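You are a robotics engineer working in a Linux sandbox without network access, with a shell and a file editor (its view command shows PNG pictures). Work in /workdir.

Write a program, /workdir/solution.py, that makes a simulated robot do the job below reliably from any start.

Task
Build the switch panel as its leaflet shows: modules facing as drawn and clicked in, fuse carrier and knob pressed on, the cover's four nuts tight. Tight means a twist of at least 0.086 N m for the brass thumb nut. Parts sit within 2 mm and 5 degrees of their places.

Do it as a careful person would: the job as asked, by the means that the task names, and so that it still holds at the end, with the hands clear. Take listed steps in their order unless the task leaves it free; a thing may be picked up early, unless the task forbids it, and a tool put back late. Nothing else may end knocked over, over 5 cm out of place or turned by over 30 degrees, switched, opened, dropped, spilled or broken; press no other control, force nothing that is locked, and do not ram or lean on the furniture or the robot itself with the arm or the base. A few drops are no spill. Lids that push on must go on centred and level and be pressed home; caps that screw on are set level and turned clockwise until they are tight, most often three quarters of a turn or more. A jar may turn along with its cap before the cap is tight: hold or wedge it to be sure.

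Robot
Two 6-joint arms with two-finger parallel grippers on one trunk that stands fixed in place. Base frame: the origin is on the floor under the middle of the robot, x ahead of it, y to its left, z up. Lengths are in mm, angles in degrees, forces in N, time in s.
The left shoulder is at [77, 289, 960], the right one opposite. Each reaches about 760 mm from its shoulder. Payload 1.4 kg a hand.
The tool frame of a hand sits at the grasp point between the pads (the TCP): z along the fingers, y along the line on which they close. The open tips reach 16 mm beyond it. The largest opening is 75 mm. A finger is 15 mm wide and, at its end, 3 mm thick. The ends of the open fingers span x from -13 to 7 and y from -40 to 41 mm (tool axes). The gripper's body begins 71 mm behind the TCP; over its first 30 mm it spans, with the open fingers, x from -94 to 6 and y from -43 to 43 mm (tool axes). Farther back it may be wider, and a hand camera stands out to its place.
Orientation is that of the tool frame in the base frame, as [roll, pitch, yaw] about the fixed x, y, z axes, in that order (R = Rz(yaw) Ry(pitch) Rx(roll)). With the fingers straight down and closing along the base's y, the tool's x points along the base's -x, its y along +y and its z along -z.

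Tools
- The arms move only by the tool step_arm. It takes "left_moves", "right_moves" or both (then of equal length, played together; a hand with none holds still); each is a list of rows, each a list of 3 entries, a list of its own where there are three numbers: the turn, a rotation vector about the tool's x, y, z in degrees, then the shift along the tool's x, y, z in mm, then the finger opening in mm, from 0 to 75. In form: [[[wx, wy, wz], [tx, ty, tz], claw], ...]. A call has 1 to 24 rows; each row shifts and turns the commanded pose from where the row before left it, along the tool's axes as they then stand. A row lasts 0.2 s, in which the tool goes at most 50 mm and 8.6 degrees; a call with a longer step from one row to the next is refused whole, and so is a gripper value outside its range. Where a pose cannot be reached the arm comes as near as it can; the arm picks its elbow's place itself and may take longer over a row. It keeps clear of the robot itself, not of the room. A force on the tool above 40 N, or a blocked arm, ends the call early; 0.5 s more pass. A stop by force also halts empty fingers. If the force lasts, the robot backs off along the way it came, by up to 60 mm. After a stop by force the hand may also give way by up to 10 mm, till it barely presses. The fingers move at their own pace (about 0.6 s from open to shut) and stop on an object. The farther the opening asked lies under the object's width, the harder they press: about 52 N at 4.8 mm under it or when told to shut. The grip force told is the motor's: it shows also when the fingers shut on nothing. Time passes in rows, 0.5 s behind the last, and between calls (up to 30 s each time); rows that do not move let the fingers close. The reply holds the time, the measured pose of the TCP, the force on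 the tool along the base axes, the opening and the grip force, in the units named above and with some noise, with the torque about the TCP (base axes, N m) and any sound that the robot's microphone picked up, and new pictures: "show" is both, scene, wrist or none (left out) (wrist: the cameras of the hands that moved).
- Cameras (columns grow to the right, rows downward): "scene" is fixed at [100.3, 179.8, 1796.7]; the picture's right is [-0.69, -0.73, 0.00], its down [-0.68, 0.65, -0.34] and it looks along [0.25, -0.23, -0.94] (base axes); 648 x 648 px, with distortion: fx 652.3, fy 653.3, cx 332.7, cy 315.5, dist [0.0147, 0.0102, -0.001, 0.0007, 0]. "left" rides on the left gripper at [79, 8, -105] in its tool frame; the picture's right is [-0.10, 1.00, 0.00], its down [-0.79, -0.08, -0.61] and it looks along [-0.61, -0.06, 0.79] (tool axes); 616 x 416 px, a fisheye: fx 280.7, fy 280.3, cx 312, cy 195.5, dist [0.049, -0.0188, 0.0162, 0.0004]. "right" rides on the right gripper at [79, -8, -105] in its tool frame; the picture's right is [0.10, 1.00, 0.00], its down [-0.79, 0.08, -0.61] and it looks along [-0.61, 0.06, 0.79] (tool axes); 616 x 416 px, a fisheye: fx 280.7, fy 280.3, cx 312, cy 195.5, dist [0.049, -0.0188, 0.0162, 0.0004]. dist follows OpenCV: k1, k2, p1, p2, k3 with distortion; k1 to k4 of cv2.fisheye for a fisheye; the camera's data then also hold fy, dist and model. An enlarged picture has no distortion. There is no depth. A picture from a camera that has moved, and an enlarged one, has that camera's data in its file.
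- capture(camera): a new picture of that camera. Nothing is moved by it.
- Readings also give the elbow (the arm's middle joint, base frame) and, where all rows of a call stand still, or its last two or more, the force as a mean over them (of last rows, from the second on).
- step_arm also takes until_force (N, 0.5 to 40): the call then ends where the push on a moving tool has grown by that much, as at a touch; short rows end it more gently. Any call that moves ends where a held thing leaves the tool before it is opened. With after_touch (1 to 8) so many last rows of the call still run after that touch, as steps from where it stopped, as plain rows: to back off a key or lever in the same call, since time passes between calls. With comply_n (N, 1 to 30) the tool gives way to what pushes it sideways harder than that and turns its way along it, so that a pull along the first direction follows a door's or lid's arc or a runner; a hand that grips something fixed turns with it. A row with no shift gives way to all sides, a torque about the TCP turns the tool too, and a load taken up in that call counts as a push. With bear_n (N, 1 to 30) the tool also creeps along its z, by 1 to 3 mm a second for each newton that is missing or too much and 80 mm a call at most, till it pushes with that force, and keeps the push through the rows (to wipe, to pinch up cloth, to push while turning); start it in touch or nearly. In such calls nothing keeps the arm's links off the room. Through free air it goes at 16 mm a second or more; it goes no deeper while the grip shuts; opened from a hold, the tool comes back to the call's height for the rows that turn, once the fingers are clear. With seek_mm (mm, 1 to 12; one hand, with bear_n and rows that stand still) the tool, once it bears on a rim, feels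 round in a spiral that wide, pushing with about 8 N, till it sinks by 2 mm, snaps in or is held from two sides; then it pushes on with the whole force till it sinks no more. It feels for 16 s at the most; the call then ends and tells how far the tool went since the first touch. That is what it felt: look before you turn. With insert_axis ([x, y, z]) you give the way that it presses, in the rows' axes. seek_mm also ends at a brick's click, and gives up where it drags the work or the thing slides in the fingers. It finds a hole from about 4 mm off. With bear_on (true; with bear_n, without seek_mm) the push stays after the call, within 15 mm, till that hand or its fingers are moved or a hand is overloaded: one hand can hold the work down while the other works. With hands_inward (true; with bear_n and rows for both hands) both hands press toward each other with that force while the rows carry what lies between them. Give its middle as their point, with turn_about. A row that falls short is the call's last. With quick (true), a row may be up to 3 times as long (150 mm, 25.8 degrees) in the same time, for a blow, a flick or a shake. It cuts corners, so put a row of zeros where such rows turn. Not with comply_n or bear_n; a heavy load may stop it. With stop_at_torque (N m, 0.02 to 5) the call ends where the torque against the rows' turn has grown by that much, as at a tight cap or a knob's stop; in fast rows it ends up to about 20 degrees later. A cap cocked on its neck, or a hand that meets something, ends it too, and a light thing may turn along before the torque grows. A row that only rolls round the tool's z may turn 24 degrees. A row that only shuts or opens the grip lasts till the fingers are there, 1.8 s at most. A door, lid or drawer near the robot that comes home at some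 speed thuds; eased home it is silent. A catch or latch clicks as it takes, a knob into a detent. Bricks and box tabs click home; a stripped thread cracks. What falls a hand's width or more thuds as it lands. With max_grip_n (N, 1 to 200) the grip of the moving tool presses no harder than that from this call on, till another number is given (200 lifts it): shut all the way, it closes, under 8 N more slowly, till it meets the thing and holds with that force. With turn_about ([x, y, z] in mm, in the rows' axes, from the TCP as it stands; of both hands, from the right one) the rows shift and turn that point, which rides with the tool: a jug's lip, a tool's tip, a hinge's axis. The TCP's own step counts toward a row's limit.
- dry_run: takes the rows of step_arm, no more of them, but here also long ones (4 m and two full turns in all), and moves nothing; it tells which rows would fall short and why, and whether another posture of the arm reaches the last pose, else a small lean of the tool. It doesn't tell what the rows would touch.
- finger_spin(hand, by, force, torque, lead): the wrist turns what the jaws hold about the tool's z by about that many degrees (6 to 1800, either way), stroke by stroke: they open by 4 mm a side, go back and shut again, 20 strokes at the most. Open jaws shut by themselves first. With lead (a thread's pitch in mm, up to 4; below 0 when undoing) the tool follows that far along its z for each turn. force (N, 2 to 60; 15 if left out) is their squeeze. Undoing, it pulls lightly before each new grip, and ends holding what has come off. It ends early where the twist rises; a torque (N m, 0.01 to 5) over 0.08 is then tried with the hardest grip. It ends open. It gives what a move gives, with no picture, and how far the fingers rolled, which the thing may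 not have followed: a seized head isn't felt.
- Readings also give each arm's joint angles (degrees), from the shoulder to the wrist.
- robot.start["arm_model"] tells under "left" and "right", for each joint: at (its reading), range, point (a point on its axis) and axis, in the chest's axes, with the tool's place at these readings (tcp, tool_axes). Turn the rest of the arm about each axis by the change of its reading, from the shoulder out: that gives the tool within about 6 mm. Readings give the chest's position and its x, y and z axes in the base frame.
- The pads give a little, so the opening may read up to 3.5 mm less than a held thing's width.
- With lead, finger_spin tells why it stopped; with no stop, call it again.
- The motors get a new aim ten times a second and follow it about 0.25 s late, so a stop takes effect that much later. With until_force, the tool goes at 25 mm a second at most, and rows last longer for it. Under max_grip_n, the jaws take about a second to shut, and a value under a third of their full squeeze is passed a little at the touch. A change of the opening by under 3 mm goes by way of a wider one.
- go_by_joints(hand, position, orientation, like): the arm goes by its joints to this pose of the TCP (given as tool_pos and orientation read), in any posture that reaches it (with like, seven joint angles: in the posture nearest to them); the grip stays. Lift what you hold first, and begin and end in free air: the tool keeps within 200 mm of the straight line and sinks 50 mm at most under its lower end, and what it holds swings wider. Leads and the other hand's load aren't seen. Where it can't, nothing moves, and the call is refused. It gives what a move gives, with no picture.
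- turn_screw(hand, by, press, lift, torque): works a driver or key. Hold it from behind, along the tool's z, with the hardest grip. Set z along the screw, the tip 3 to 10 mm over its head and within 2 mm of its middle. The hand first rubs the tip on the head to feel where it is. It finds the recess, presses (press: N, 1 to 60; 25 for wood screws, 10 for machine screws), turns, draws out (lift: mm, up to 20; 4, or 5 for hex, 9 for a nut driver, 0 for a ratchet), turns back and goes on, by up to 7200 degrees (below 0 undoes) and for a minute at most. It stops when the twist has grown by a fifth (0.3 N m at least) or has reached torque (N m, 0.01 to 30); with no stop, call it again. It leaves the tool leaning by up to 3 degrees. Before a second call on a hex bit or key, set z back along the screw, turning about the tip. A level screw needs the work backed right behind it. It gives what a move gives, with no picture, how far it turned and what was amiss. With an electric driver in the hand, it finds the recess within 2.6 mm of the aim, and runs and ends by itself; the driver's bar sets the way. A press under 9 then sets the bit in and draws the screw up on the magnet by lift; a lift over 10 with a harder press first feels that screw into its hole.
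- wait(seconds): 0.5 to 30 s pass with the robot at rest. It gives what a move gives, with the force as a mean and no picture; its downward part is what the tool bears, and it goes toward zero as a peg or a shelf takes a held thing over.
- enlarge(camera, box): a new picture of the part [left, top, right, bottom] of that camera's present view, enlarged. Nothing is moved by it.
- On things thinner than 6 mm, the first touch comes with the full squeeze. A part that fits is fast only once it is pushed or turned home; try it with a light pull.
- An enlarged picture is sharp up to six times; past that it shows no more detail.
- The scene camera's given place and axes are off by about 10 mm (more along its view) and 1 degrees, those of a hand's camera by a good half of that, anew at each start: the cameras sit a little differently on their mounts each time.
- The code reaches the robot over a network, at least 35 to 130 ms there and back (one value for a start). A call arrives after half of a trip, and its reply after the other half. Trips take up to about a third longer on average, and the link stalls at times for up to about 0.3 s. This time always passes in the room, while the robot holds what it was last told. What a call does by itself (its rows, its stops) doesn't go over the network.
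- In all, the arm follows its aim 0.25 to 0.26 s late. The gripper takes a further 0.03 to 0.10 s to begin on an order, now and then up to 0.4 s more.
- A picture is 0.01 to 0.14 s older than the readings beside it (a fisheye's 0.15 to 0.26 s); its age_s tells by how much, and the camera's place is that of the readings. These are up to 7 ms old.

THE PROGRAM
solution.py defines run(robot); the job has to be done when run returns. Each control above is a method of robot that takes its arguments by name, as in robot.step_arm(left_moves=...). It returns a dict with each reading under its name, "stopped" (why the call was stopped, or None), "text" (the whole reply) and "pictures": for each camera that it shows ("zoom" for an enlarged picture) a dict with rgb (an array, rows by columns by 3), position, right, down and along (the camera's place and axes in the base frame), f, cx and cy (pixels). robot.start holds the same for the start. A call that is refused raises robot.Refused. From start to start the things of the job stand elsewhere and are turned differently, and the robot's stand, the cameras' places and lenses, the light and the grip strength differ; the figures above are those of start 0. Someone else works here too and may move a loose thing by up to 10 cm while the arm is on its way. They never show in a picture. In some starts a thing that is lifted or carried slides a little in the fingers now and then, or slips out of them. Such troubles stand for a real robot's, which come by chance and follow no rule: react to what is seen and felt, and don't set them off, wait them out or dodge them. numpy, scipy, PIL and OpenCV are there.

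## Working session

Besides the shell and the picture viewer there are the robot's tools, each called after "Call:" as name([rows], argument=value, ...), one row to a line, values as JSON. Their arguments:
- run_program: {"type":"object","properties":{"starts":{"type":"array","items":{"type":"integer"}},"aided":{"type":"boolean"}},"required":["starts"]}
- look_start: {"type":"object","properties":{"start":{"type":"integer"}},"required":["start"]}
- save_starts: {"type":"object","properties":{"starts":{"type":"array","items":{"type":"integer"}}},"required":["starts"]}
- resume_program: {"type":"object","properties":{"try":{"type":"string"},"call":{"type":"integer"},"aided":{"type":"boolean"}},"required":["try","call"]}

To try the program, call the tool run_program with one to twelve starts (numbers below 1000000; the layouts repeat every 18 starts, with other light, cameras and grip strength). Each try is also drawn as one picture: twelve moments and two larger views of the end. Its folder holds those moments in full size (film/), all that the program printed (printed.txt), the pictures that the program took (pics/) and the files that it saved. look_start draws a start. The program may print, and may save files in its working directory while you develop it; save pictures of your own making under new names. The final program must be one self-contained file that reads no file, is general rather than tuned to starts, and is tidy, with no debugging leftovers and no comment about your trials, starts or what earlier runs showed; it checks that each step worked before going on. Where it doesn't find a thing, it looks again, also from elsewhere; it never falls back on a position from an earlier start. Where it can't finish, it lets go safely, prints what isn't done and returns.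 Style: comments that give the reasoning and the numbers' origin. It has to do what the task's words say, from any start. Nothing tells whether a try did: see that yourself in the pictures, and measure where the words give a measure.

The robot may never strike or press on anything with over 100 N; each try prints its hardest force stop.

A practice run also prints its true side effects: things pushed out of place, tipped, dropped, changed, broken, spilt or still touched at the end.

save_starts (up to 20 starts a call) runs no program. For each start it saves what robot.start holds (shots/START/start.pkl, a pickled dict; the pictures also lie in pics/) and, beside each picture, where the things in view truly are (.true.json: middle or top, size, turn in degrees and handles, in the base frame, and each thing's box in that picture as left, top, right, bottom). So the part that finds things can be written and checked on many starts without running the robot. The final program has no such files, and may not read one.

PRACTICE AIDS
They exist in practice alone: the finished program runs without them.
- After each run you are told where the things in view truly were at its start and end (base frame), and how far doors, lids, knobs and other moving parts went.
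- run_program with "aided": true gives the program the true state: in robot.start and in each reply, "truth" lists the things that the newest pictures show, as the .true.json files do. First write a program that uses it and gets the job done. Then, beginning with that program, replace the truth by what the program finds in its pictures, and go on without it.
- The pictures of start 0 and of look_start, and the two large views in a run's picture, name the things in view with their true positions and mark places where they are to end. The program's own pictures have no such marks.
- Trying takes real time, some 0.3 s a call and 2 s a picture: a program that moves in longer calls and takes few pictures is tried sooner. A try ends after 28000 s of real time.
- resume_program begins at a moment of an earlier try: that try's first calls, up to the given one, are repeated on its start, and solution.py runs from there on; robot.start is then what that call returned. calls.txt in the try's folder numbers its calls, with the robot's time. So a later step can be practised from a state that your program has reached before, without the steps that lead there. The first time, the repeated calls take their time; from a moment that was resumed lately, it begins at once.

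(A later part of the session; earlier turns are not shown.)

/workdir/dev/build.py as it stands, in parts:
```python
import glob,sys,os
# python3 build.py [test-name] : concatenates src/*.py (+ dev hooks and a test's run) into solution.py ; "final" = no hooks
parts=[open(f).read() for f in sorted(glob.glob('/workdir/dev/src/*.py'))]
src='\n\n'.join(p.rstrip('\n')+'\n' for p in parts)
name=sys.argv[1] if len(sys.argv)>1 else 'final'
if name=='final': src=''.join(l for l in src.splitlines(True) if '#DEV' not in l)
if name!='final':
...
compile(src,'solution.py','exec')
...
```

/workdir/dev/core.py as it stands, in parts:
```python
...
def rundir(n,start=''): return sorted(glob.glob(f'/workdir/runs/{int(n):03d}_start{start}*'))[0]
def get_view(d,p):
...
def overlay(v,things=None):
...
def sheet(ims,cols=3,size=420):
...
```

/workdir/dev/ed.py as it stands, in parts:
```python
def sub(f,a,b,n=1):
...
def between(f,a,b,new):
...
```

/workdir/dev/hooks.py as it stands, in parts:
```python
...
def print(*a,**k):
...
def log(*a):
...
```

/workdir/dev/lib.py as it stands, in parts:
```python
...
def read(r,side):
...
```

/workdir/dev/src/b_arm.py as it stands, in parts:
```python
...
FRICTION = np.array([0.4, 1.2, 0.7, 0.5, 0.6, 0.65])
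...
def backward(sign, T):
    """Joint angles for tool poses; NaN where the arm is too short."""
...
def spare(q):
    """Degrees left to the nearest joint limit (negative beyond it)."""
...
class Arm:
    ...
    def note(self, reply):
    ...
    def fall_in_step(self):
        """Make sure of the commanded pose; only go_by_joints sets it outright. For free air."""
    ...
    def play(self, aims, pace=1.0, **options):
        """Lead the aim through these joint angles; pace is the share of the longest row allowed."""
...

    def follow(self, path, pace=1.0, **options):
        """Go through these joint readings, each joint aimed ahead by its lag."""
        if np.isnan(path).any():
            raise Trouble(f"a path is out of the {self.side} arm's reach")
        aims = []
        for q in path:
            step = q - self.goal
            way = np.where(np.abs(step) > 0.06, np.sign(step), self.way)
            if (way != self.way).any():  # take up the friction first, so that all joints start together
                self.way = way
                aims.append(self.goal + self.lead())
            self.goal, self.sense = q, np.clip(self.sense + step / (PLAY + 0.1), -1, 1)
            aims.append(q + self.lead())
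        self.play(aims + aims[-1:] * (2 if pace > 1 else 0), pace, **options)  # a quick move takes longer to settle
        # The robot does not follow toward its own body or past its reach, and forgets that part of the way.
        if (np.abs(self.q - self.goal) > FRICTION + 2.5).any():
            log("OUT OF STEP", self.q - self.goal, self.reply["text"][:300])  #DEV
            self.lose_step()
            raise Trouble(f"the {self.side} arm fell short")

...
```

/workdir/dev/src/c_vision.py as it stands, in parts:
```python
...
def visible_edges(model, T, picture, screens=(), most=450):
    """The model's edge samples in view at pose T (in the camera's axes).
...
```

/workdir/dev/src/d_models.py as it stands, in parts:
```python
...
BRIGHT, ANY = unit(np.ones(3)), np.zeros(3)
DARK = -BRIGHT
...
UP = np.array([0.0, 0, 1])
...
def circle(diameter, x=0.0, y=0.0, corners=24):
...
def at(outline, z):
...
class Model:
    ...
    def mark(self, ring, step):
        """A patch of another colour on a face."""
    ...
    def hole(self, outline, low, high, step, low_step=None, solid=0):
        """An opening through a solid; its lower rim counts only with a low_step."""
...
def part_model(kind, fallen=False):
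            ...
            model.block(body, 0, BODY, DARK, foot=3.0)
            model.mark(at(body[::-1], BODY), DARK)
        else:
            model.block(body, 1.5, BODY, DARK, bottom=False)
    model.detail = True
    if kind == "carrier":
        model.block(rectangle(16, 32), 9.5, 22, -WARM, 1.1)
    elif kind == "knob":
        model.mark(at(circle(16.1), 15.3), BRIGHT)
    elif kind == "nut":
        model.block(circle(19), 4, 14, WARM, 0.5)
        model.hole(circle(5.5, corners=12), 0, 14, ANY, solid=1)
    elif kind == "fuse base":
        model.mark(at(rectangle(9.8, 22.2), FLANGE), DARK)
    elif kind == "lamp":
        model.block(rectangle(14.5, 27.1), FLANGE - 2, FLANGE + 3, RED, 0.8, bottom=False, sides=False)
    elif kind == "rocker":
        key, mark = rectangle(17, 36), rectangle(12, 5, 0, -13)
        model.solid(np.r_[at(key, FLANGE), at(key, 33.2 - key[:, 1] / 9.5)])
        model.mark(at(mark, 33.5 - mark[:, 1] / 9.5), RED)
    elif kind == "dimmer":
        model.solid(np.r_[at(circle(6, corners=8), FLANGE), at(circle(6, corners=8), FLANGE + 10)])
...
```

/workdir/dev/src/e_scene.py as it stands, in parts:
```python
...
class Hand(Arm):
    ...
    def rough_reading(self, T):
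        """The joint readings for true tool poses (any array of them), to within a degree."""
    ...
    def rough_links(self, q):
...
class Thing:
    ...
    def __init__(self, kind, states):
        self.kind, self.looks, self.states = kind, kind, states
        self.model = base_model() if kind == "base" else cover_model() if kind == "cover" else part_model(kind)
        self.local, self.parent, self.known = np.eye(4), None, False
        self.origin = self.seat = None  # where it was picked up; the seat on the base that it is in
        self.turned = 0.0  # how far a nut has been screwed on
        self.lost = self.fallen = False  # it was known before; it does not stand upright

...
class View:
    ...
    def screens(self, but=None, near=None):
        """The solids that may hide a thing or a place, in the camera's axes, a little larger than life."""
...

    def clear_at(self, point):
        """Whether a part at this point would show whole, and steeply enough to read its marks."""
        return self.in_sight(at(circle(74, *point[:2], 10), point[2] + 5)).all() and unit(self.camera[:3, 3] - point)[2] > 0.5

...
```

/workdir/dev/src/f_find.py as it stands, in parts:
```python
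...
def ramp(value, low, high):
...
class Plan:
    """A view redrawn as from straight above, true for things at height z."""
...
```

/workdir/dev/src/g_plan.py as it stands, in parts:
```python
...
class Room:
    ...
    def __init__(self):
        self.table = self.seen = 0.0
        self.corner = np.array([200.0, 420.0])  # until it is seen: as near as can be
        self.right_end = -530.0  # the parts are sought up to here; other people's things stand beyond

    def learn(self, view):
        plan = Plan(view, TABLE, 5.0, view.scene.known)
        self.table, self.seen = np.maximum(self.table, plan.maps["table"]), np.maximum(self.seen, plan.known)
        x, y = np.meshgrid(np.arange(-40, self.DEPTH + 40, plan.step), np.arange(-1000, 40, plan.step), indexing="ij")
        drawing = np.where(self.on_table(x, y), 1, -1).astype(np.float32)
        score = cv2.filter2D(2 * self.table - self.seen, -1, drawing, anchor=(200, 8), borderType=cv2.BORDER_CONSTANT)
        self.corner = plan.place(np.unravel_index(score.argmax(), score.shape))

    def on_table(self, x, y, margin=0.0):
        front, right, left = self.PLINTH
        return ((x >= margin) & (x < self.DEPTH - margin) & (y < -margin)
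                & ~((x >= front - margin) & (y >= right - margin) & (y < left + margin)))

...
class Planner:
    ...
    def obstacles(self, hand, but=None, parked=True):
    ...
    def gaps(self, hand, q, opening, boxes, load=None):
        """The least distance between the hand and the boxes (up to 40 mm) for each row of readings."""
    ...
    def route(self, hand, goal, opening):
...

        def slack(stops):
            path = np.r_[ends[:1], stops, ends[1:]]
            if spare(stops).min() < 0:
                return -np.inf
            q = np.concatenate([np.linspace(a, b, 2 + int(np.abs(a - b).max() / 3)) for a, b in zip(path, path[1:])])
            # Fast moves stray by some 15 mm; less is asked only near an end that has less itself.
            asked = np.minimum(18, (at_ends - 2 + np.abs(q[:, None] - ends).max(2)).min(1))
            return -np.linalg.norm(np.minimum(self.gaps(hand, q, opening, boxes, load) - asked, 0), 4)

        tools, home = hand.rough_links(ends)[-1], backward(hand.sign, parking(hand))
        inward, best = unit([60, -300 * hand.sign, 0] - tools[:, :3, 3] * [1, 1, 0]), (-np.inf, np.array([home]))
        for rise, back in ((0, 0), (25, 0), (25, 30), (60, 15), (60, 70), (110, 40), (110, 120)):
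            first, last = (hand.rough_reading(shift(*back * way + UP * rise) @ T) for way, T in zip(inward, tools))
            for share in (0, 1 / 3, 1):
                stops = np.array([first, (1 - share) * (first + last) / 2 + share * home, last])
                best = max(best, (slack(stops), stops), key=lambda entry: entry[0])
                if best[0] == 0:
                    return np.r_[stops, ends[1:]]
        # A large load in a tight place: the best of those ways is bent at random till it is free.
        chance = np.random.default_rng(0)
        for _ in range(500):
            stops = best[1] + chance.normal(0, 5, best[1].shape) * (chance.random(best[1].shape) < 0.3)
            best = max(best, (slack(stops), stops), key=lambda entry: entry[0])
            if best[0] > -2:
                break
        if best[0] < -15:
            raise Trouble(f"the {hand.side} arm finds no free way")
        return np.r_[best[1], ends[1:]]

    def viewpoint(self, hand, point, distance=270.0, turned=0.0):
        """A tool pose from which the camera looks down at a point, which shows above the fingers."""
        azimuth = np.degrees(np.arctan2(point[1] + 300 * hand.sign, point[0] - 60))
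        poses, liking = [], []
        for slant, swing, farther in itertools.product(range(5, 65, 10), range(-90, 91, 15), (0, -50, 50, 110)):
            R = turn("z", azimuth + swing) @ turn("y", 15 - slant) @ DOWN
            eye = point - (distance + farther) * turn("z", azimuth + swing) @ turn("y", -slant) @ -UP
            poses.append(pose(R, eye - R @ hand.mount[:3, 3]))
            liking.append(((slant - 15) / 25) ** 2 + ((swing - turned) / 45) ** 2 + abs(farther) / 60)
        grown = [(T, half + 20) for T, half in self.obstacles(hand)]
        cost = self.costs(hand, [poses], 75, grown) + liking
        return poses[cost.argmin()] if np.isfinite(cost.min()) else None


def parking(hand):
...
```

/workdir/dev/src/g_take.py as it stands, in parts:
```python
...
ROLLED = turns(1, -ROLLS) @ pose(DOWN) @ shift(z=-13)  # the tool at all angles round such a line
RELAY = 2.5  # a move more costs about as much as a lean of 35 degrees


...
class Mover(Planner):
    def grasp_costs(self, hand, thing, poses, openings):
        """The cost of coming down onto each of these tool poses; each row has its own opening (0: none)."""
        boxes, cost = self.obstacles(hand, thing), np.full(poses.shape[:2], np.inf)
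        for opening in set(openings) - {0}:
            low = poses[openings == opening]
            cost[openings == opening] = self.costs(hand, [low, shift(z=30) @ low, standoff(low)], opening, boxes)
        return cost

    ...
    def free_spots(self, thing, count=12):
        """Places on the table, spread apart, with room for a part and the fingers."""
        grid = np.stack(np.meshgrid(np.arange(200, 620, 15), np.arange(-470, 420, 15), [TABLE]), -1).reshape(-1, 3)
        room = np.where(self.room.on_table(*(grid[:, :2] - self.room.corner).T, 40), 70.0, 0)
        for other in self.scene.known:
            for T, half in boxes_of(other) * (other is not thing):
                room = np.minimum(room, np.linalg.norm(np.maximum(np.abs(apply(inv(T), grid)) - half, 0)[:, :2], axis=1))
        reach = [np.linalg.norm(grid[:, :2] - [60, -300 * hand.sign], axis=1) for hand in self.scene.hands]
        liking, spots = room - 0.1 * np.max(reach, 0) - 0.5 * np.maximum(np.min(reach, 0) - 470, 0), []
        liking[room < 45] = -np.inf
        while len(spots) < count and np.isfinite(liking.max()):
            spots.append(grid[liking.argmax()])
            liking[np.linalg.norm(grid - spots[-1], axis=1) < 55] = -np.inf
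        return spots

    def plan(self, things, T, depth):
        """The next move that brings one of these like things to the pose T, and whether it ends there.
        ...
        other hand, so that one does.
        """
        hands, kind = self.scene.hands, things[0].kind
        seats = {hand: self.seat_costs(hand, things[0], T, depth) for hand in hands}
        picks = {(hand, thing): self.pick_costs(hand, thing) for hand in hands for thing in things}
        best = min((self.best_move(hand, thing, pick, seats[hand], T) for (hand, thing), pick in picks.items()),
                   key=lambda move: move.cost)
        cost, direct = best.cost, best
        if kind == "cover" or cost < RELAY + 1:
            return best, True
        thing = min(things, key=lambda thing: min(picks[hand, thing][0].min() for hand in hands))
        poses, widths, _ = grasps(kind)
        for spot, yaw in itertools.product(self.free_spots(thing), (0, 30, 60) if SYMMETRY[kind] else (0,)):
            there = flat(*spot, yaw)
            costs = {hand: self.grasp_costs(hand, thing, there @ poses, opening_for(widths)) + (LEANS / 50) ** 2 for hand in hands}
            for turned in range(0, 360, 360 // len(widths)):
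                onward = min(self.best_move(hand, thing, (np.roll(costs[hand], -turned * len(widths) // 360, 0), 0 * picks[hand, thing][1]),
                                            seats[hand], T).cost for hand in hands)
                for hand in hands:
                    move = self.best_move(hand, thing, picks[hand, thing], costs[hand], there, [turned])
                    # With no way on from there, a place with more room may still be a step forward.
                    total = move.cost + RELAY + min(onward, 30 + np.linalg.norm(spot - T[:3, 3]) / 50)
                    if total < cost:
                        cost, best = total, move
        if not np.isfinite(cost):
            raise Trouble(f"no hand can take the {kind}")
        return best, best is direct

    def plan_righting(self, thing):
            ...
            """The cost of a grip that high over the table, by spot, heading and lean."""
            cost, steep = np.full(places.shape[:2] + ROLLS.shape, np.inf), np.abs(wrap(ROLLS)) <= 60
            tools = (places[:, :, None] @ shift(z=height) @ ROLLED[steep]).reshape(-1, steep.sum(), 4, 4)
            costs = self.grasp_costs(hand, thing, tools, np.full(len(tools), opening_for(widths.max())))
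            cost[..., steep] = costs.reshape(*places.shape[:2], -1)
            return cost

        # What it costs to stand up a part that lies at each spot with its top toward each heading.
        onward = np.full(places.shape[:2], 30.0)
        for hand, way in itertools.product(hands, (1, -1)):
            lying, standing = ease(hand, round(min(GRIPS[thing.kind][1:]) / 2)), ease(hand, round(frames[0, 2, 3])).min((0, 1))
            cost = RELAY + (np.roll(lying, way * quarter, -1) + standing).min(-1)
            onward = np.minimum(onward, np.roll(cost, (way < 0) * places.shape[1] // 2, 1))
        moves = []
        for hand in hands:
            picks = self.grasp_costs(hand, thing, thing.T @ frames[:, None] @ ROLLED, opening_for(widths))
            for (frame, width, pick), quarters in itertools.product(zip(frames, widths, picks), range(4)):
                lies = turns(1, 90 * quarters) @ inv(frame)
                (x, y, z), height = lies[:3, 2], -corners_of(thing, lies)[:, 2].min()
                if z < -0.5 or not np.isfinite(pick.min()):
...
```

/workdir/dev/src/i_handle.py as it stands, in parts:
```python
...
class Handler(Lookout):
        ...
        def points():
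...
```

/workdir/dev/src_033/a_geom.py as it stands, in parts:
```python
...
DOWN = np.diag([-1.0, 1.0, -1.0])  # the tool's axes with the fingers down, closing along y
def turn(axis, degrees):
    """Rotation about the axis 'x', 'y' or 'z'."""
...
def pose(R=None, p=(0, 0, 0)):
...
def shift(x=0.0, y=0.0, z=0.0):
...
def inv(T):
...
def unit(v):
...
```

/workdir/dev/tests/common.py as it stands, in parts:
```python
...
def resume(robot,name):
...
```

View /workdir/dev/v/a.png

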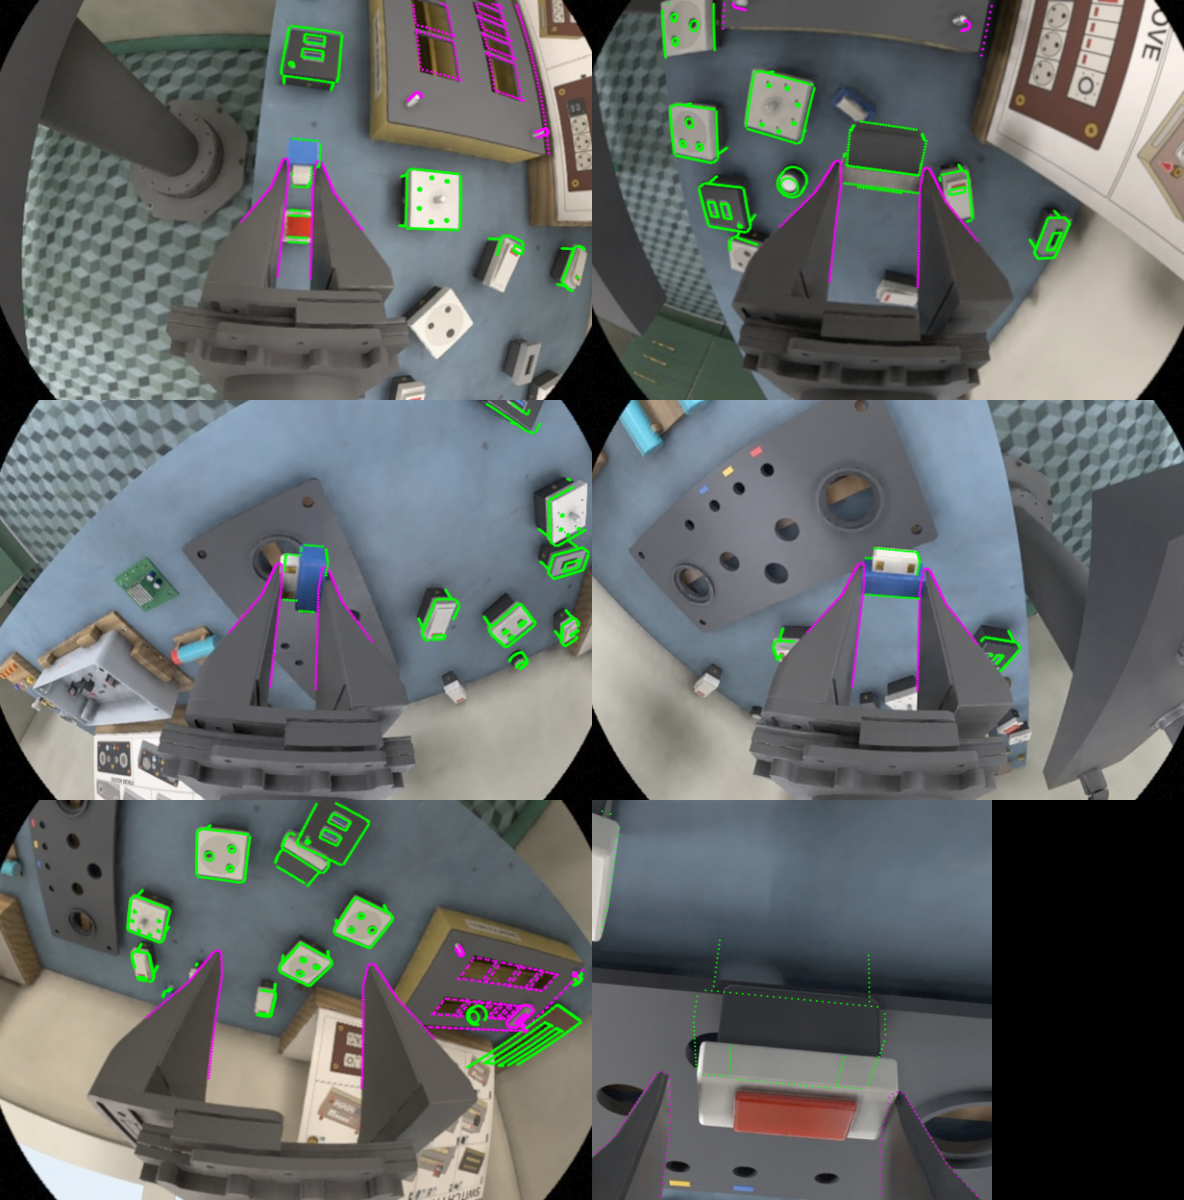

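```bash
cd /workdir/runs; grep -H "STOPPED.*left the tool" 0[23]*/log.txt | cut -c1-150; sed -n 1,12p 033_start36*/printed.txt | cut -c1-200; cd ../dev; cat > tests/short.py <<'E'
def run(robot):
    job=resume(robot,'../034_start47/job_332.pkl');h=job.right;r=job.robot
    log('q',h.q,'aim',h.aim)
    for k in range(3):
        h.note(r.wait(seconds=1));log('q',h.q,h.force)
    calls=open('../034_start47/calls.txt').read().split('\n');log([c[:900] for c in calls if c.strip().startswith(('331','332'))])
E
grep -E "^ *33[12]" ../runs/034_start47/calls.txt | cut -c1-1800
```

```text
024_start19/log.txt:[ 350 c161 p18] STOPPED step_arm stopped in row 24 (left hand): the held thing left the tool; the commanded pose is now the measur
033_start36/log.txt:[ 762 c469 p121] STOPPED step_arm stopped in row 9 (right hand): the held thing left the tool; the commanded pose is now the measu
033_start37/log.txt:[1238 c818 p199] STOPPED step_arm stopped in row 15 (right hand): the held thing left the tool; the commanded pose is now the meas
033_start41/log.txt:[2588 c1560 p302] STOPPED step_arm stopped in row 11 (left hand): the held thing left the tool; the commanded pose is now the meas
034_start44/log.txt:[ 926 c388 p112] STOPPED step_arm stopped in row 11 (left hand): the held thing left the tool; the commanded pose is now the measu
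331 527.1 s enlarge
332 532.5 s step_arm
```

```bash
cd /workdir/dev; cat > tests/short.py <<'E'
def run(robot):
    job=resume(robot,'../034_start47/job_332.pkl');h=job.right;r=job.robot
    log('q',h.q,'aim',h.aim,h.reply['text'][-400:])
    for k in range(2):
        h.note(r.wait(seconds=1));log('q',h.q,h.force)
    h.play([h.aim]*3);log('q',h.q,h.force)
    h.fall_in_step();log('q',h.q,h.force)
    q0=h.q.copy()
    for pace in (1,.5):
        h.play([q0+[-20,-25,45,-20,0,0]],pace);log('back',h.q-h.aim);h.fall_in_step();log('  ',h.q-h.aim)
        h.play([q0],pace);log('out',h.q-h.aim);h.note(r.wait(seconds=1));log('  wait',h.q-h.aim);h.fall_in_step();log('  ',h.q-h.aim)
E
python3 build.py short
```

```text
short 2309 lines
```

Call:
resume_program(try="034_start47", call=332)

```text
start 47: the program ran to its end; ended at 551 s after 14 calls; force stops 0; side effects: sb lamp on the floor; picture: runs/035_start47/film.png
truly, at the start (base frame, mm): yellow switch panel base middle [427.0, 40.0, 770.0], turned -86.0 degrees; brown cover plate middle [462.0, 369.0, 754.0], turned -4.0 degrees; grey fuse base middle [476.0, -229.0, 755.0], turned -105.0 degrees; red pilot lamp module middle [299.0, -389.0, 756.0], turned -22.0 degrees; rocker switch middle [295.0, -288.0, 758.0], turned -35.0 degrees; rocker switch middle [628.0, -259.0, 758.0], turned -176.0 degrees; rocker switch middle [403.0, -425.0, 758.0], turned -105.0 degrees; rocker switch middle [637.0, -360.0, 758.0], turned -81.0 degrees; dimmer module middle [283.0, -12.0, 760.0], turned -98.0 degrees; black usb module middle [369.0, -349.0, 755.0], turned -11.0 degrees; three-pin socket module middle [330.0, -197.0, 755.0], turned -163.0 degrees; three-pin socket module middle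 [447.0, -169.0, 755.0], turned 93.0 degrees; three-pin socket module middle [558.0, -267.0, 755.0], turned 173.0 degrees; blue fuse carrier middle [591.0, -411.0, 751.0], turned -33.0 degrees; black dimmer knob middle [522.0, -340.0, 747.0], turned 72.0 degrees; brass thumb nut middle [385.0, 244.0, 747.0], turned -173.0 degrees
truly, at the end (base frame, mm): yellow switch panel base middle [427.0, 40.0, 770.0], turned -86.0 degrees; brown cover plate middle [462.0, 369.0, 754.0], turned -4.0 degrees; grey fuse base middle [478.0, -224.0, 755.0], turned -117.0 degrees; red pilot lamp module middle [-457.0, -289.0, 16.0], turned -60.0 degrees; rocker switch middle [295.0, -288.0, 758.0], turned -35.0 degrees; rocker switch middle [628.0, -259.0, 758.0], turned -176.0 degrees; rocker switch middle [403.0, -425.0, 758.0], turned -105.0 degrees; rocker switch middle [637.0, -360.0, 758.0], turned -81.0 degrees; dimmer module middle [283.0, -12.0, 760.0], turned -98.0 degrees; black usb module middle [369.0, -349.0, 755.0], turned -11.0 degrees; three-pin socket module middle [330.0, -197.0, 755.0], turned -163.0 degrees; three-pin socket module middle [447.0, -169.0, 755.0], turned 93.0 degrees; three-pin socket module middle [558.0, -267.0, 755.0], turned 173.0 degrees; blue fuse carrier middle [429.0, -248.0, 748.0], turned 26.0 degrees; black dimmer knob middle [522.0, -340.0, 747.0], turned 72.0 degrees; brass thumb nut middle [385.0, 244.0, 747.0], turned -173.0 degrees
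```

```bash
cd /workdir/dev; cut -c1-400 ../runs/035_start47/log.txt; ./sm 34_47 "." 200 | sed -n '/c32[0-9] /,/c35[0-9] /p' | head -20; cat ../runs/035_start47/printed.txt | head
```

```text
[ 176 c0 p0] q [ 42.96  63.99  32.19  65.2   71.38 -49.  ] aim [ 42.96  63.99  32.19  65.2   71.38 -49.  ] ist_force: [-4.7, -4.1, -0.8]
right_moment: [0.0, -0.08, -0.04]
right_grip_width: 44.0
right_grasp_force: 55.5
right_joint angles: [42.9, 64.0, 0.0, 32.2, 65.2, 71.4, -49.0]
right_elbow: [246.5, -126.5, 1075.3]
right joints allow a turn about the tool's z of: [10.0, -60.0]
chest position: [-0.1, 0.0, 960.0]
chest axes: [[1.0, 0.0, 0.0], [0.0, 1.0, 0.0], [0.0, 0.0, 1.0]]
head pan, tilt: [1.1, 60.7]
[ 177 c1 p0] q [ 42.81  64.72  30.29  66.27  71.1  -49.2 ] [-5.9 -4.1 -0.4]
[ 178 c2 p0] q [ 42.81  64.72  30.29  66.27  71.1  -49.2 ] [-4.4 -3.4 -0.3]
[ 179 c3 p0] q [ 42.82  64.78  30.19  66.31  71.09 -49.2 ] [-4.6 -4.1 -0.8]
[ 179 c4 p0] q [ 42.89  65.05  30.    66.67  71.11 -49.11] [2.9 1.3 1. ]
[ 180 c5 p0] back [-0.11  1.58 -0.59  1.43  0.2  -0.2 ]
[ 180 c6 p0]    [-0.16  1.54 -0.54  0.4   0.18 -0.2 ]
[ 181 c7 p0] out [ 0.23 -1.49  1.59 -2.05 -0.01  0.01]
[ 182 c8 p0]   wait [ 0.28 -1.32  0.73 -0.55  0.01  0.01]
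[ 182 c9 p0]    [ 0.28 -1.33  0.52 -0.34  0.    0.01]
[ 183 c10 p0] back [ 0.19  1.91 -1.02  1.14  0.2  -0.19]
[ 184 c11 p0]    [ 0.15  1.77 -0.52  0.5   0.18 -0.2 ]
[ 185 c12 p0] out [ 0.03 -2.44  2.8  -1.98 -0.01  0.01]
[ 185 c13 p0]   wait [ 0.06 -1.99  1.88 -1.07  0.01  0.  ]
[ 186 c14 p0]    [ 0.05 -1.98  1.87 -1.08  0.01  0.  ]
947 c326 p88 align [0.09 0.03 -0.41] [0.06 0.26 -0.12] short [-1.24 0.09 -0.56]
949 c328 p88 shut 44.0 55.0 [-1.07 0.38 -1.56]
954 c331 p89 held [-0.68 -0.21 1.34 -0.41 0.95 0.66]
958 c332 p89 OUT OF STEP [0.55 -2.24 3.95 -2.28 0.21 0.26] time: 532.5
left_tool_pos: [246.2, 302.2, 965.6]
left_orientation: [179.6, -0.1, -179.2]
left_wrist_force: [0.9, -0.1, 0.2]
left_moment: [0.01, -0.01, -0.05]
left_grip_width: 8.1
left_grasp_force: 0.1
left_joint angles: [-0.4, -9.0, 0.0, 116.2, 72.9, 90.4, 0.3]
left_elbow: [39.4, 302.1, 1223.1]
righ
958 c332 p89 TROUBLE the right arm fell short ['step', 'fit', 'set_in', 'travel', 'go', 'follow']
981 c346 p92 TROUBLE the lamp is not where it should be ['recover', 'put_back', 'set_down', 'sight']
1040 c358 p95 ident [544. -484. 755.] [('lamp', 0.19, 176), ('lamp', 0.0, 0)]
```

View /workdir/runs/035_start47/film.png

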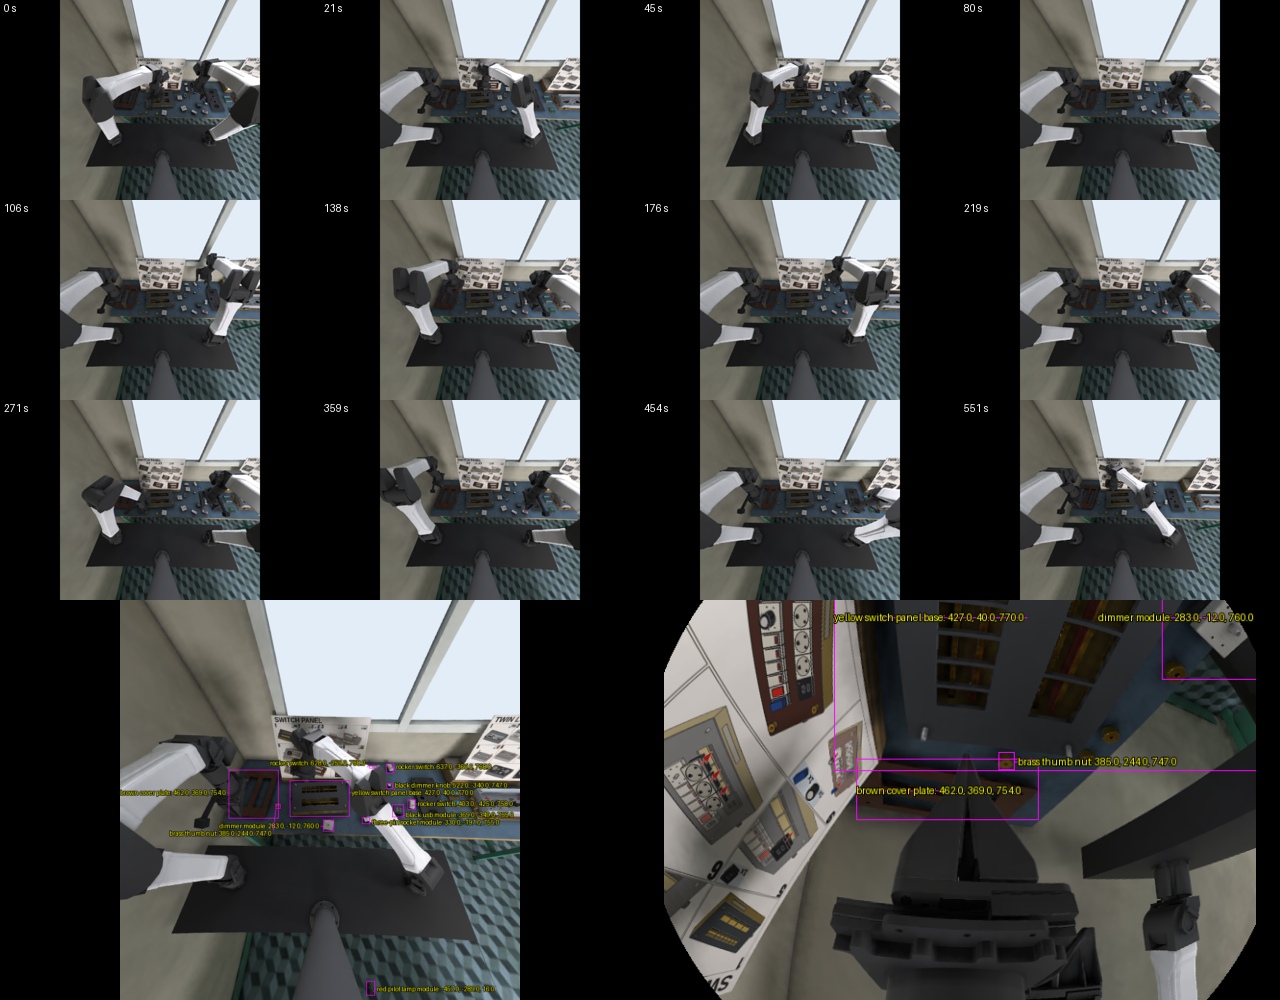

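```bash
cd /workdir/runs; cat 035_start47/calls.txt | tail -16; ls 035_start47 035_start47/film; for r in 033_start36:469 033_start37:818 033_start41:1560 034_start44:388; do d=${r%:*}; c=${r#*:}; echo $d; grep -E "^ *($((c-5))|$((c-4))|$((c-3))|$((c-2))|$((c-1))|$c) " $d/calls.txt | tr '\n' ';'; echo; done
```

```text
331 525.2 s enlarge
332 530.5 s step_arm
333 532.3 s wait
334 533.9 s wait
335 535.1 s step_arm
336 535.9 s go_by_joints
337 537.5 s step_arm
338 538.3 s go_by_joints
339 539.9 s step_arm
340 541.5 s wait
341 542.3 s go_by_joints
342 545.0 s step_arm
343 545.8 s go_by_joints
344 548.2 s step_arm
345 549.8 s wait
346 550.6 s go_by_joints
035_start47:
calls.txt
film
film.png
log.txt
printed.txt
solution.py
views

035_start47/film:
00_0s.png
01_21s.png
02_45s.png
03_80s.png
04_106s.png
05_138s.png
06_176s.png
07_219s.png
08_271s.png
09_359s.png
10_454s.png
11_551s.png
033_start36
464 714.3 s step_arm;465 715.5 s step_arm;466 717.9 s step_arm;467 719.0 s wait;468 719.2 s enlarge;469 721.8 s step_arm;
033_start37
813 1211.8 s step_arm;814 1213.5 s step_arm;815 1215.9 s step_arm;816 1216.9 s wait;817 1217.0 s enlarge;818 1220.8 s step_arm;
033_start41
1555 2511.2 s step_arm;1556 2512.4 s step_arm;1557 2514.8 s step_arm;1558 2515.9 s wait;1559 2516.0 s enlarge;1560 2519.3 s step_arm;
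034_start44
383 516.8 s step_arm;384 517.9 s step_arm;385 520.3 s step_arm;386 521.3 s wait;387 521.4 s enlarge;388 524.1 s step_arm;
```

```bash
cd /workdir/dev
grep -E "^p(7[5-9]|8[0-2]) " ../runs/034_start53/track.txt | grep nut | cut -c1-120; grep -E " 0 [01]\.[0-9]+ " ../runs/034_start44/track.txt | grep -E "zoom knob" | cut -c1-120| head -5;  grep -E "^p4(09|1[0-9]) " ../runs/034_start49/track.txt | grep "zoom lamp" | cut -c1-120 | head -5
```

```text
p75 right zoom nut 1 0.77 56 chi 6.5 [-0.38  0.32  3.85  1.59 -0.65  0.67]
p76 right zoom nut 0 0.0 0 chi -1 [ 0.93 -0.84  2.49  0.    0.    0.  ]
p76 right zoom nut 0 0.0 0 chi -1 [ 2.44 -1.27  1.98  0.    0.    0.  ]
p77 right wide nut 1 0.7 52 chi 0.9 [ 0.31 -2.22  2.82  0.02 -0.55 -0.35]
p77 right wide nut 1 0.7 52 chi 0.2 [-0.23 -0.19  1.09  0.03 -0.38 -0.42]
p78 right zoom nut 1 0.78 66 chi 1.5 [ 0.43  2.82  1.18  0.04 -0.22  2.64]
p79 right zoom nut 0 0.0 0 chi -1 [ 1.17 -0.86  2.37  0.    0.    0.  ]
p79 right zoom nut 0 0.0 0 chi -1 [ 2.73 -1.3   1.92  0.    0.    0.  ]
p80 right wide nut 1 0.72 53 chi 0.6 [ 0.36 -0.89  2.45 -0.02 -0.42 -0.39]
p80 right wide nut 1 0.72 53 chi 0.2 [-0.21 -0.15  0.89  0.01 -0.28 -0.46]
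p81 right zoom nut 1 0.8 67 chi 0.8 [ 0.84  2.38  0.91 -0.1   0.14 -1.83]
p82 right zoom nut 0 0.0 0 chi -1 [0. 0. 0. 0. 0. 0.]
p82 right zoom nut 0 0.0 0 chi -1 [0. 0. 0. 0. 0. 0.]
p264 right zoom knob 0 0.82 18 chi -1 [-0.86  5.29  4.38  1.12 -7.42 -7.64]
p264 right zoom knob 0 0.5 9 chi -1 [-10.53  10.94  -3.23  -0.1   -5.61   0.78]
p273 right zoom knob 0 0.45 17 chi -1 [-0.13 -2.07  6.29 -4.17 -0.88  0.27]
p273 right zoom knob 0 0.42 22 chi -1 [-0.53 -7.85  7.1  -4.95  0.54 -1.92]
p276 right zoom knob 0 0.52 32 chi -1 [ 3.36  2.8   1.29 -2.34  1.95 -0.47]
p410 right zoom lamp 1 0.62 98 chi 5.8 [ 1.23 -2.1  -1.66 -1.1  -0.21 -0.55]
p411 right zoom lamp 0 0.53 84 chi -1 [ 0.16 -1.61  0.14  0.1   0.58 -0.38]
p411 right zoom lamp 0 0.58 93 chi -1 [ 0.21  9.   -6.19 -0.32 -0.95 -1.46]
p415 right zoom lamp 0 0.48 64 chi -1 [ 0.77  1.22 -8.97  0.8  -0.88 -1.05]
p415 right zoom lamp 0 0.49 67 chi -1 [ 0.63  1.13 -8.93  0.74 -0.85 -1.46]
```

```bash
cd /workdir/dev; cat > t7.py <<'E'
from core import *
ims=[]
for st,p in ((53,75),(53,76),(53,82),(44,263),(44,264),(44,273),(49,409),(49,410),(49,411)):
    try: ims.append(overlay(get_view(rundir(34,st),p)))
    except Exception as e: print(st,e)
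sheet(ims,3,330)
E
python3 t7.py && echo ok
```

```text
ok
```

View /workdir/dev/v/a.png

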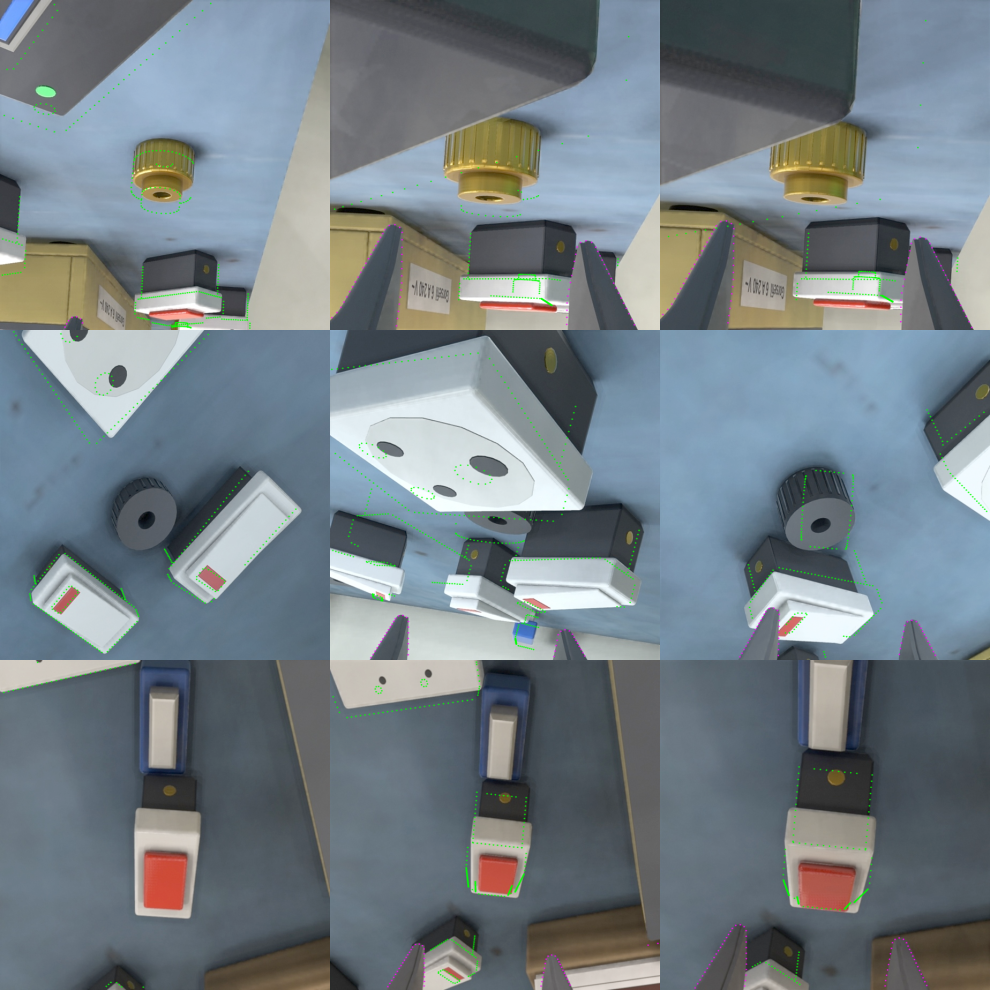

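```bash
cd /workdir/dev; rm -rf src_034; cp -r src src_034; cat > e1.py <<'E'
from ed import *
# settle
sub('src/b_arm.py','''        # The robot does not follow toward its own body or past its reach, and forgets that part of the way.
        if (np.abs(self.q - self.goal) > FRICTION + 2.5).any():
''','''        if self.behind():  # so does the elbow near full stretch
            self.play(aims[-1:] * 4)
        # The robot does not follow toward its own body or past its reach, and forgets that part of the way.
        if self.behind():
''')
sub('src/b_arm.py','''    def follow(self, path''','''    def behind(self):
        return (np.abs(self.q - self.goal) > FRICTION + 2.5).any()

    def follow(self, path''')
# models
sub('src/d_models.py','''        model.mark(at(circle(16.1), 15.3), BRIGHT)
''','''        model.mark(at(circle(16.1), 15.3), BRIGHT)
        model.mark(at(circle(6.3, corners=12)[::-1], -0.1), DARK)  # the bore
''')
sub('src/d_models.py','''        model.hole(circle(5.5, corners=12), 0, 14, ANY, solid=1)
''','''        model.hole(circle(5.5, corners=12), 0, 14, ANY, solid=1)
        model.mark(at(circle(5.5, corners=12)[::-1], -0.1), DARK)
''')
sub('src/e_scene.py','''        self.turned = 0.0  # how far a nut has been screwed on
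''','''        self.turned, self.moves = 0.0, 0  # how far a nut has been screwed on; how often it was set down
''')
sub('src/e_scene.py','''    def clear_at(self, point):''','''    def screened(self, thing):
        """Whether other things hide most of a thing."""
        T = inv(self.camera) @ thing.T
        free, left = (len(visible_edges(thing.model, T, self.picture, screens)[0]) for screens in ((), self.screens(thing)))
        return free >= 20 and left < max(30, 0.4 * free)

    def clear_at(self, point):''')
# room
sub('src/g_plan.py','''        self.table = self.seen = 0.0
''','''        self.table = self.seen = 0.0  # where any view has shown the table, and anything at all
        self.bare = 0.0  # where the latest view has shown the table
''')
sub('src/g_plan.py','''        x, y = np.meshgrid(np.arange(-40, self.DEPTH''','''        self.bare = np.where(plan.known > 0, plan.maps["table"], self.bare)
        x, y = np.meshgrid(np.arange(-40, self.DEPTH''')
sub('src/g_plan.py','''    def on_table(self, x, y''','''    def bare_round(self, points):
        """How far from each point the table is bare."""
        distance = 5.0 * cv2.distanceTransform(cv2.medianBlur((self.bare > 0.4).astype(np.uint8), 3), cv2.DIST_L2, 5)
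        return distance[tuple(np.round((points[..., :2] - Plan.LOW) / 5).astype(int).T)]

    def on_table(self, x, y''')
between('src/g_plan.py','''        def slack(stops):''','''        # A large load in a tight place''','''        tools, home = hand.rough_links(ends)[-1], backward(hand.sign, parking(hand))
        # A load is kept low and well inside the table's edge, so that it comes to no harm if it falls.
        edge = -np.inf if held is None else min(self.room.corner[0] + 90, tools[:, 0, 3].min() - 5)

        def slack(stops):
            path = np.r_[ends[:1], stops, ends[1:]]
            if spare(stops).min() < 0:
                return -np.inf
            q = np.concatenate([np.linspace(a, b, 2 + int(np.abs(a - b).max() / 3)) for a, b in zip(path, path[1:])])
            # Fast moves stray by some 15 mm; less is asked only near an end that has less itself.
            asked = np.minimum(18, (at_ends - 2 + np.abs(q[:, None] - ends).max(2)).min(1))
            outside = 6 * ramp(edge - hand.rough_links(q)[-1][:, 0, 3].min(), 0, 60)
            return -np.linalg.norm(np.minimum(self.gaps(hand, q, opening, boxes, load) - asked, 0), 4) - outside

        inward, best = unit([60, -300 * hand.sign, 0] - tools[:, :3, 3] * [1, 1, 0]), (-np.inf, np.array([home]))
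        higher = tools[:, 2, 3] - tools[:, 2, 3].min()
        ways = [(np.maximum(rise - higher, 0), 0) for rise in (0, 20, 40, 60, 85)]
        ways += [((rise, rise), back) for rise, back in ((25, 0), (25, 30), (60, 15), (60, 70), (110, 40), (110, 120))]
        for share, (rises, back) in itertools.product((0, 1 / 3, 1), ways):
            first, last = (hand.rough_reading(shift(*back * way + UP * rise) @ T) for way, rise, T in zip(inward, rises, tools))
            stops = np.array([first, (1 - share) * (first + last) / 2 + share * home, last])
            best = max(best, (slack(stops), stops), key=lambda entry: entry[0])
            if best[0] == 0:
                return np.r_[stops, ends[1:]]
''')
between('src/g_plan.py','''    def viewpoint(self''','''        grown = [''','''    def viewpoint(self, hand, point, turned=0.0, unlike=()):
        """A tool pose from which the camera looks down at a point, which shows above the fingers.

        It is turned that far from the way to the shoulder, and apart from the camera poses in unlike.
        """
        azimuth = np.degrees(np.arctan2(point[1] + 300 * hand.sign, point[0] - 60))
        poses, liking = [], []
        for slant, swing, farther in itertools.product(range(5, 65, 10), range(-90, 91, 15), (0, -50, 50, 110)):
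            R = turn("z", azimuth + swing) @ turn("y", 15 - slant) @ DOWN
            back = turn("z", azimuth + swing) @ turn("y", -slant) @ UP
            poses.append(pose(R, point + (270 + farther) * back - R @ hand.mount[:3, 3]))
            alike = sum(ramp(np.degrees(np.linalg.norm(back - unit(T[:3, 3] - point))), 38, 10) for T in unlike)
            liking.append(((slant - 15) / 25) ** 2 + ((swing - turned) / 45) ** 2 + abs(farther) / 60 + 8 * alike)
''')
# free spots, relay
sub('src/g_take.py','''        room = np.where(self.room.on_table(*(grid[:, :2] - self.room.corner).T, 40), 70.0, 0)
''','''        room = np.minimum(70, self.room.bare_round(grid) + 15) * self.room.on_table(*(grid[:, :2] - self.room.corner).T, 40)
''')
sub('src/g_take.py','''RELAY = 2.5  # a move more costs about as much as a lean of 35 degrees
''','''

def relay(thing):
    """The cost of one move more: at first as much as a lean of 35 degrees, and dearer each time."""
    return 2.5 * (1 + thing.moves ** 2)
''')
sub('src/g_take.py','cost < RELAY + 1:','cost < relay(best.thing) + 1:')
sub('src/g_take.py','move.cost + RELAY + min','move.cost + relay(thing) + min')
sub('src/g_take.py','cost = RELAY + (np.roll','cost = relay(thing) + (np.roll')
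sub('src/g_take.py','''        onward = np.full(places.shape[:2], 30.0)''','''        onward = np.full(places.shape[:2], relay(thing) + 30)''')
sub('src/g_take.py','''        boxes, cost = self.obstacles(hand, thing), np.full(poses.shape[:2], np.inf)
''','''        boxes, cost = self.obstacles(hand, thing), np.full(poses.shape[:2], np.inf)
''')
E
cat ed.py; python3 e1.py; cat plan_test.py | head -50; cat right_test.py | head -40
```

```text
def sub(f,a,b,n=1):
    s=open(f).read();assert a in s,(f,a);open(f,'w').write(s.replace(a,b) if n==0 else s.replace(a,b,n))
def between(f,a,b,new):
    s=open(f).read();i=s.index(a);j=s.index(b,i) if b else len(s);open(f,'w').write(s[:i]+new+s[j:])
from core import *
import re,subprocess
class Fake:
    def __init__(s,start): s.start=start
START=pickle.load(open('../runs/014_start18/d.pkl','rb'))['start']
NAMES={'panelba':'base','coverpl':'cover','fuseba':'fuse base','lampmo':'lamp','rockesw':'rocker','dimmemo':'dimmer','usbmo':'usb','sockemo':'socket','fuseca':'carrier','dimmekn':'knob','thumbnu':'nut'}
LAY=subprocess.run(['python3','dev/tab.py'],cwd='/workdir',capture_output=True,text=True).stdout.strip().split('\n')
FRONT={0:305,1:255,4:355,5:260,7:355,8:350,9:215,14:305,17:220}
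CORNER={0:(305,485),1:(250,535),2:(190,495),3:(360,435),4:(345,500),5:(255,435),6:(300,430),7:(355,485),8:(345,490),9:(210,435),10:(305,490),11:(245,490),12:(295,490),13:(190,495),14:(305,585),15:(350,495),16:(250,435),17:(220,540)}
def layout(n,cls=Lookout):
    job=cls(Fake(START));sc=job.scene
    for item in LAY[n].split(' ',1)[1].split('; '):
        name,v=item.split();x,y,yaw=map(float,v.split(','));t=next(t for t in sc.things if t.kind==NAMES[name] and not t.known)
        sc.put(t,flat(x,y,TABLE+(12 if t.kind=='cover' else 0),yaw)@shift(7 if t.kind=='base' else 0),None,(1,1,1,1))
    job.room.corner=np.array([FRONT.get(n,sc.base.T[0,3]-170),sc.cover.T[1,3]+115])
    for t in sc.known:
        if t.kind!='cover' and t.T[0,3]>job.room.corner[0]+290 and t.T[1,3]<0: job.room.corner[1]=max(job.room.corner[1],t.T[1,3]+680+(34 if t.kind in WIDTH else 24))
    if n in CORNER: job.room.corner=np.array(CORNER[n],float)
    for h in sc.hands: h.q=backward(h.sign,parking(h))
    return job
def describe(m,direct):
    lean=np.degrees(np.arcsin(np.linalg.norm(m.grasp[:2,2])))
    return f"{m.hand.side[0]}{m.cost:.1f}/{lean:.0f}"+(f"s{twist(m.reach@inv(m.grasp))[3:].round()}" if np.abs(m.reach-m.grasp).max()>.01 else "")+("" if direct else ">")
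def why(P,h,thing,T,opening,depth=0,inset=0,leans=range(0,18,2)):
    poses=T@grasps(thing.kind,inset)[0];boxes=P.obstacles(h,thing)
    for k in range(len(poses)):
        row=[]
        for l in leans:
            low=shift(z=depth)@poses[k,l];q=h.rough_reading(np.array([low,shift(z=40)@low,standoff(low)]))
            if np.isnan(q).any() or q[:,2].min()<28: row.append('far');continue
            m=np.minimum(q-JOINT_LOW,JOINT_HIGH-q)
            if m.min()<4: row.append(f'j{m.min(0).argmin()}');continue
            g=np.array([P.gaps(h,q,opening[k],[b]) for b in boxes]);i=np.unravel_index(g.argmin(),g.shape);row.append(f'{g.min():.0f}@{i[0]}.{i[1]}')
        print(h.side[0],'heading',round(yaw_of(T)+k*360/len(poses)),' '.join(f'{LEANS[l]}:{r}' for l,r in zip(leans,row)))
if __name__=='__main__':
  for n in map(int,sys.argv[1:]):
    job=layout(n);sc=job.scene;P=job.planner;out=[];t0=time.time()
    steps=[(k,shift(x,y,DECK-BODY),13.5) for k,x,y in LEAFLET]+[('cover',shift(z=DECK),20),('knob',shift(67.5,37,DECK+11),3),('carrier',shift(-78.75,37,DECK+1),3)]
    for kind,target,depth in steps:
        s=kind[:2]+':'
        for _ in range(3):
            parts=[t for t in sc.known if t.kind==kind and t.parent is None]
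            try: m,direct=P.plan(parts,sc.base.T@target,depth)
            except Trouble: s+=f'NONE{parts[0].T[:2,3]-job.room.corner}';part=parts[0];break
            part=m.thing;s+=describe(m,direct);sc.put(part,m.target,None,(1,1,1,1))
            if direct: break
        out.append(s);sc.put(part,sc.base.T@target,sc.base,(1,1,1,1))
    print(n,' '.join(out),round(time.time()-t0))
from plan_test import *
rng=np.random.default_rng(int(sys.argv[1]))
for trial in range(int(sys.argv[2])):
    n=int(rng.integers(6));job=layout(n);sc=job.scene;P=job.planner
    kind=['rocker','socket','nut','knob','carrier','rocker','dimmer'][trial%7];t=next(t for t in sc.known if t.kind==kind)
    for x in list(sc.things):
        if x is not t and x.kind in WIDTH and rng.random()<.4: sc.things.remove(x)
    tilt=rng.choice([85,85,180]);tilt=152 if kind=='dimmer' and tilt==180 else tilt
    t.fallen=True;t.model=part_model(kind,True)
    T=flat(*t.T[:2,3],0,rng.random()*360)@resting(t.model,turn('y',tilt)@turn('z',rng.choice([0,0,90])));sc.put(t,T,None,(1,1,1,1))
    s=f'{n} {kind} {tilt} {T[:2,3].round()}';t0=time.time()
    for _ in range(4):
        try: m=P.plan_righting(t)
        except Trouble: s+=' NONE';break
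        lean=lambda X:round(np.degrees(np.arctan2(X[2,0]*-1,-X[2,2])))
        s+=f' | {m.hand.side[0]} {m.cost:.1f} w{m.width:.0f} {lean(t.T@m.grasp)}>{lean(m.target@m.grasp)} tilt {tilt_of(m.target):.0f} {m.target[:2,3].round()}'
        sc.put(t,m.target,None,(1,1,1,1))
        if tilt_of(m.target)<5: break
    print(s,round(time.time()-t0),flush=True)
```

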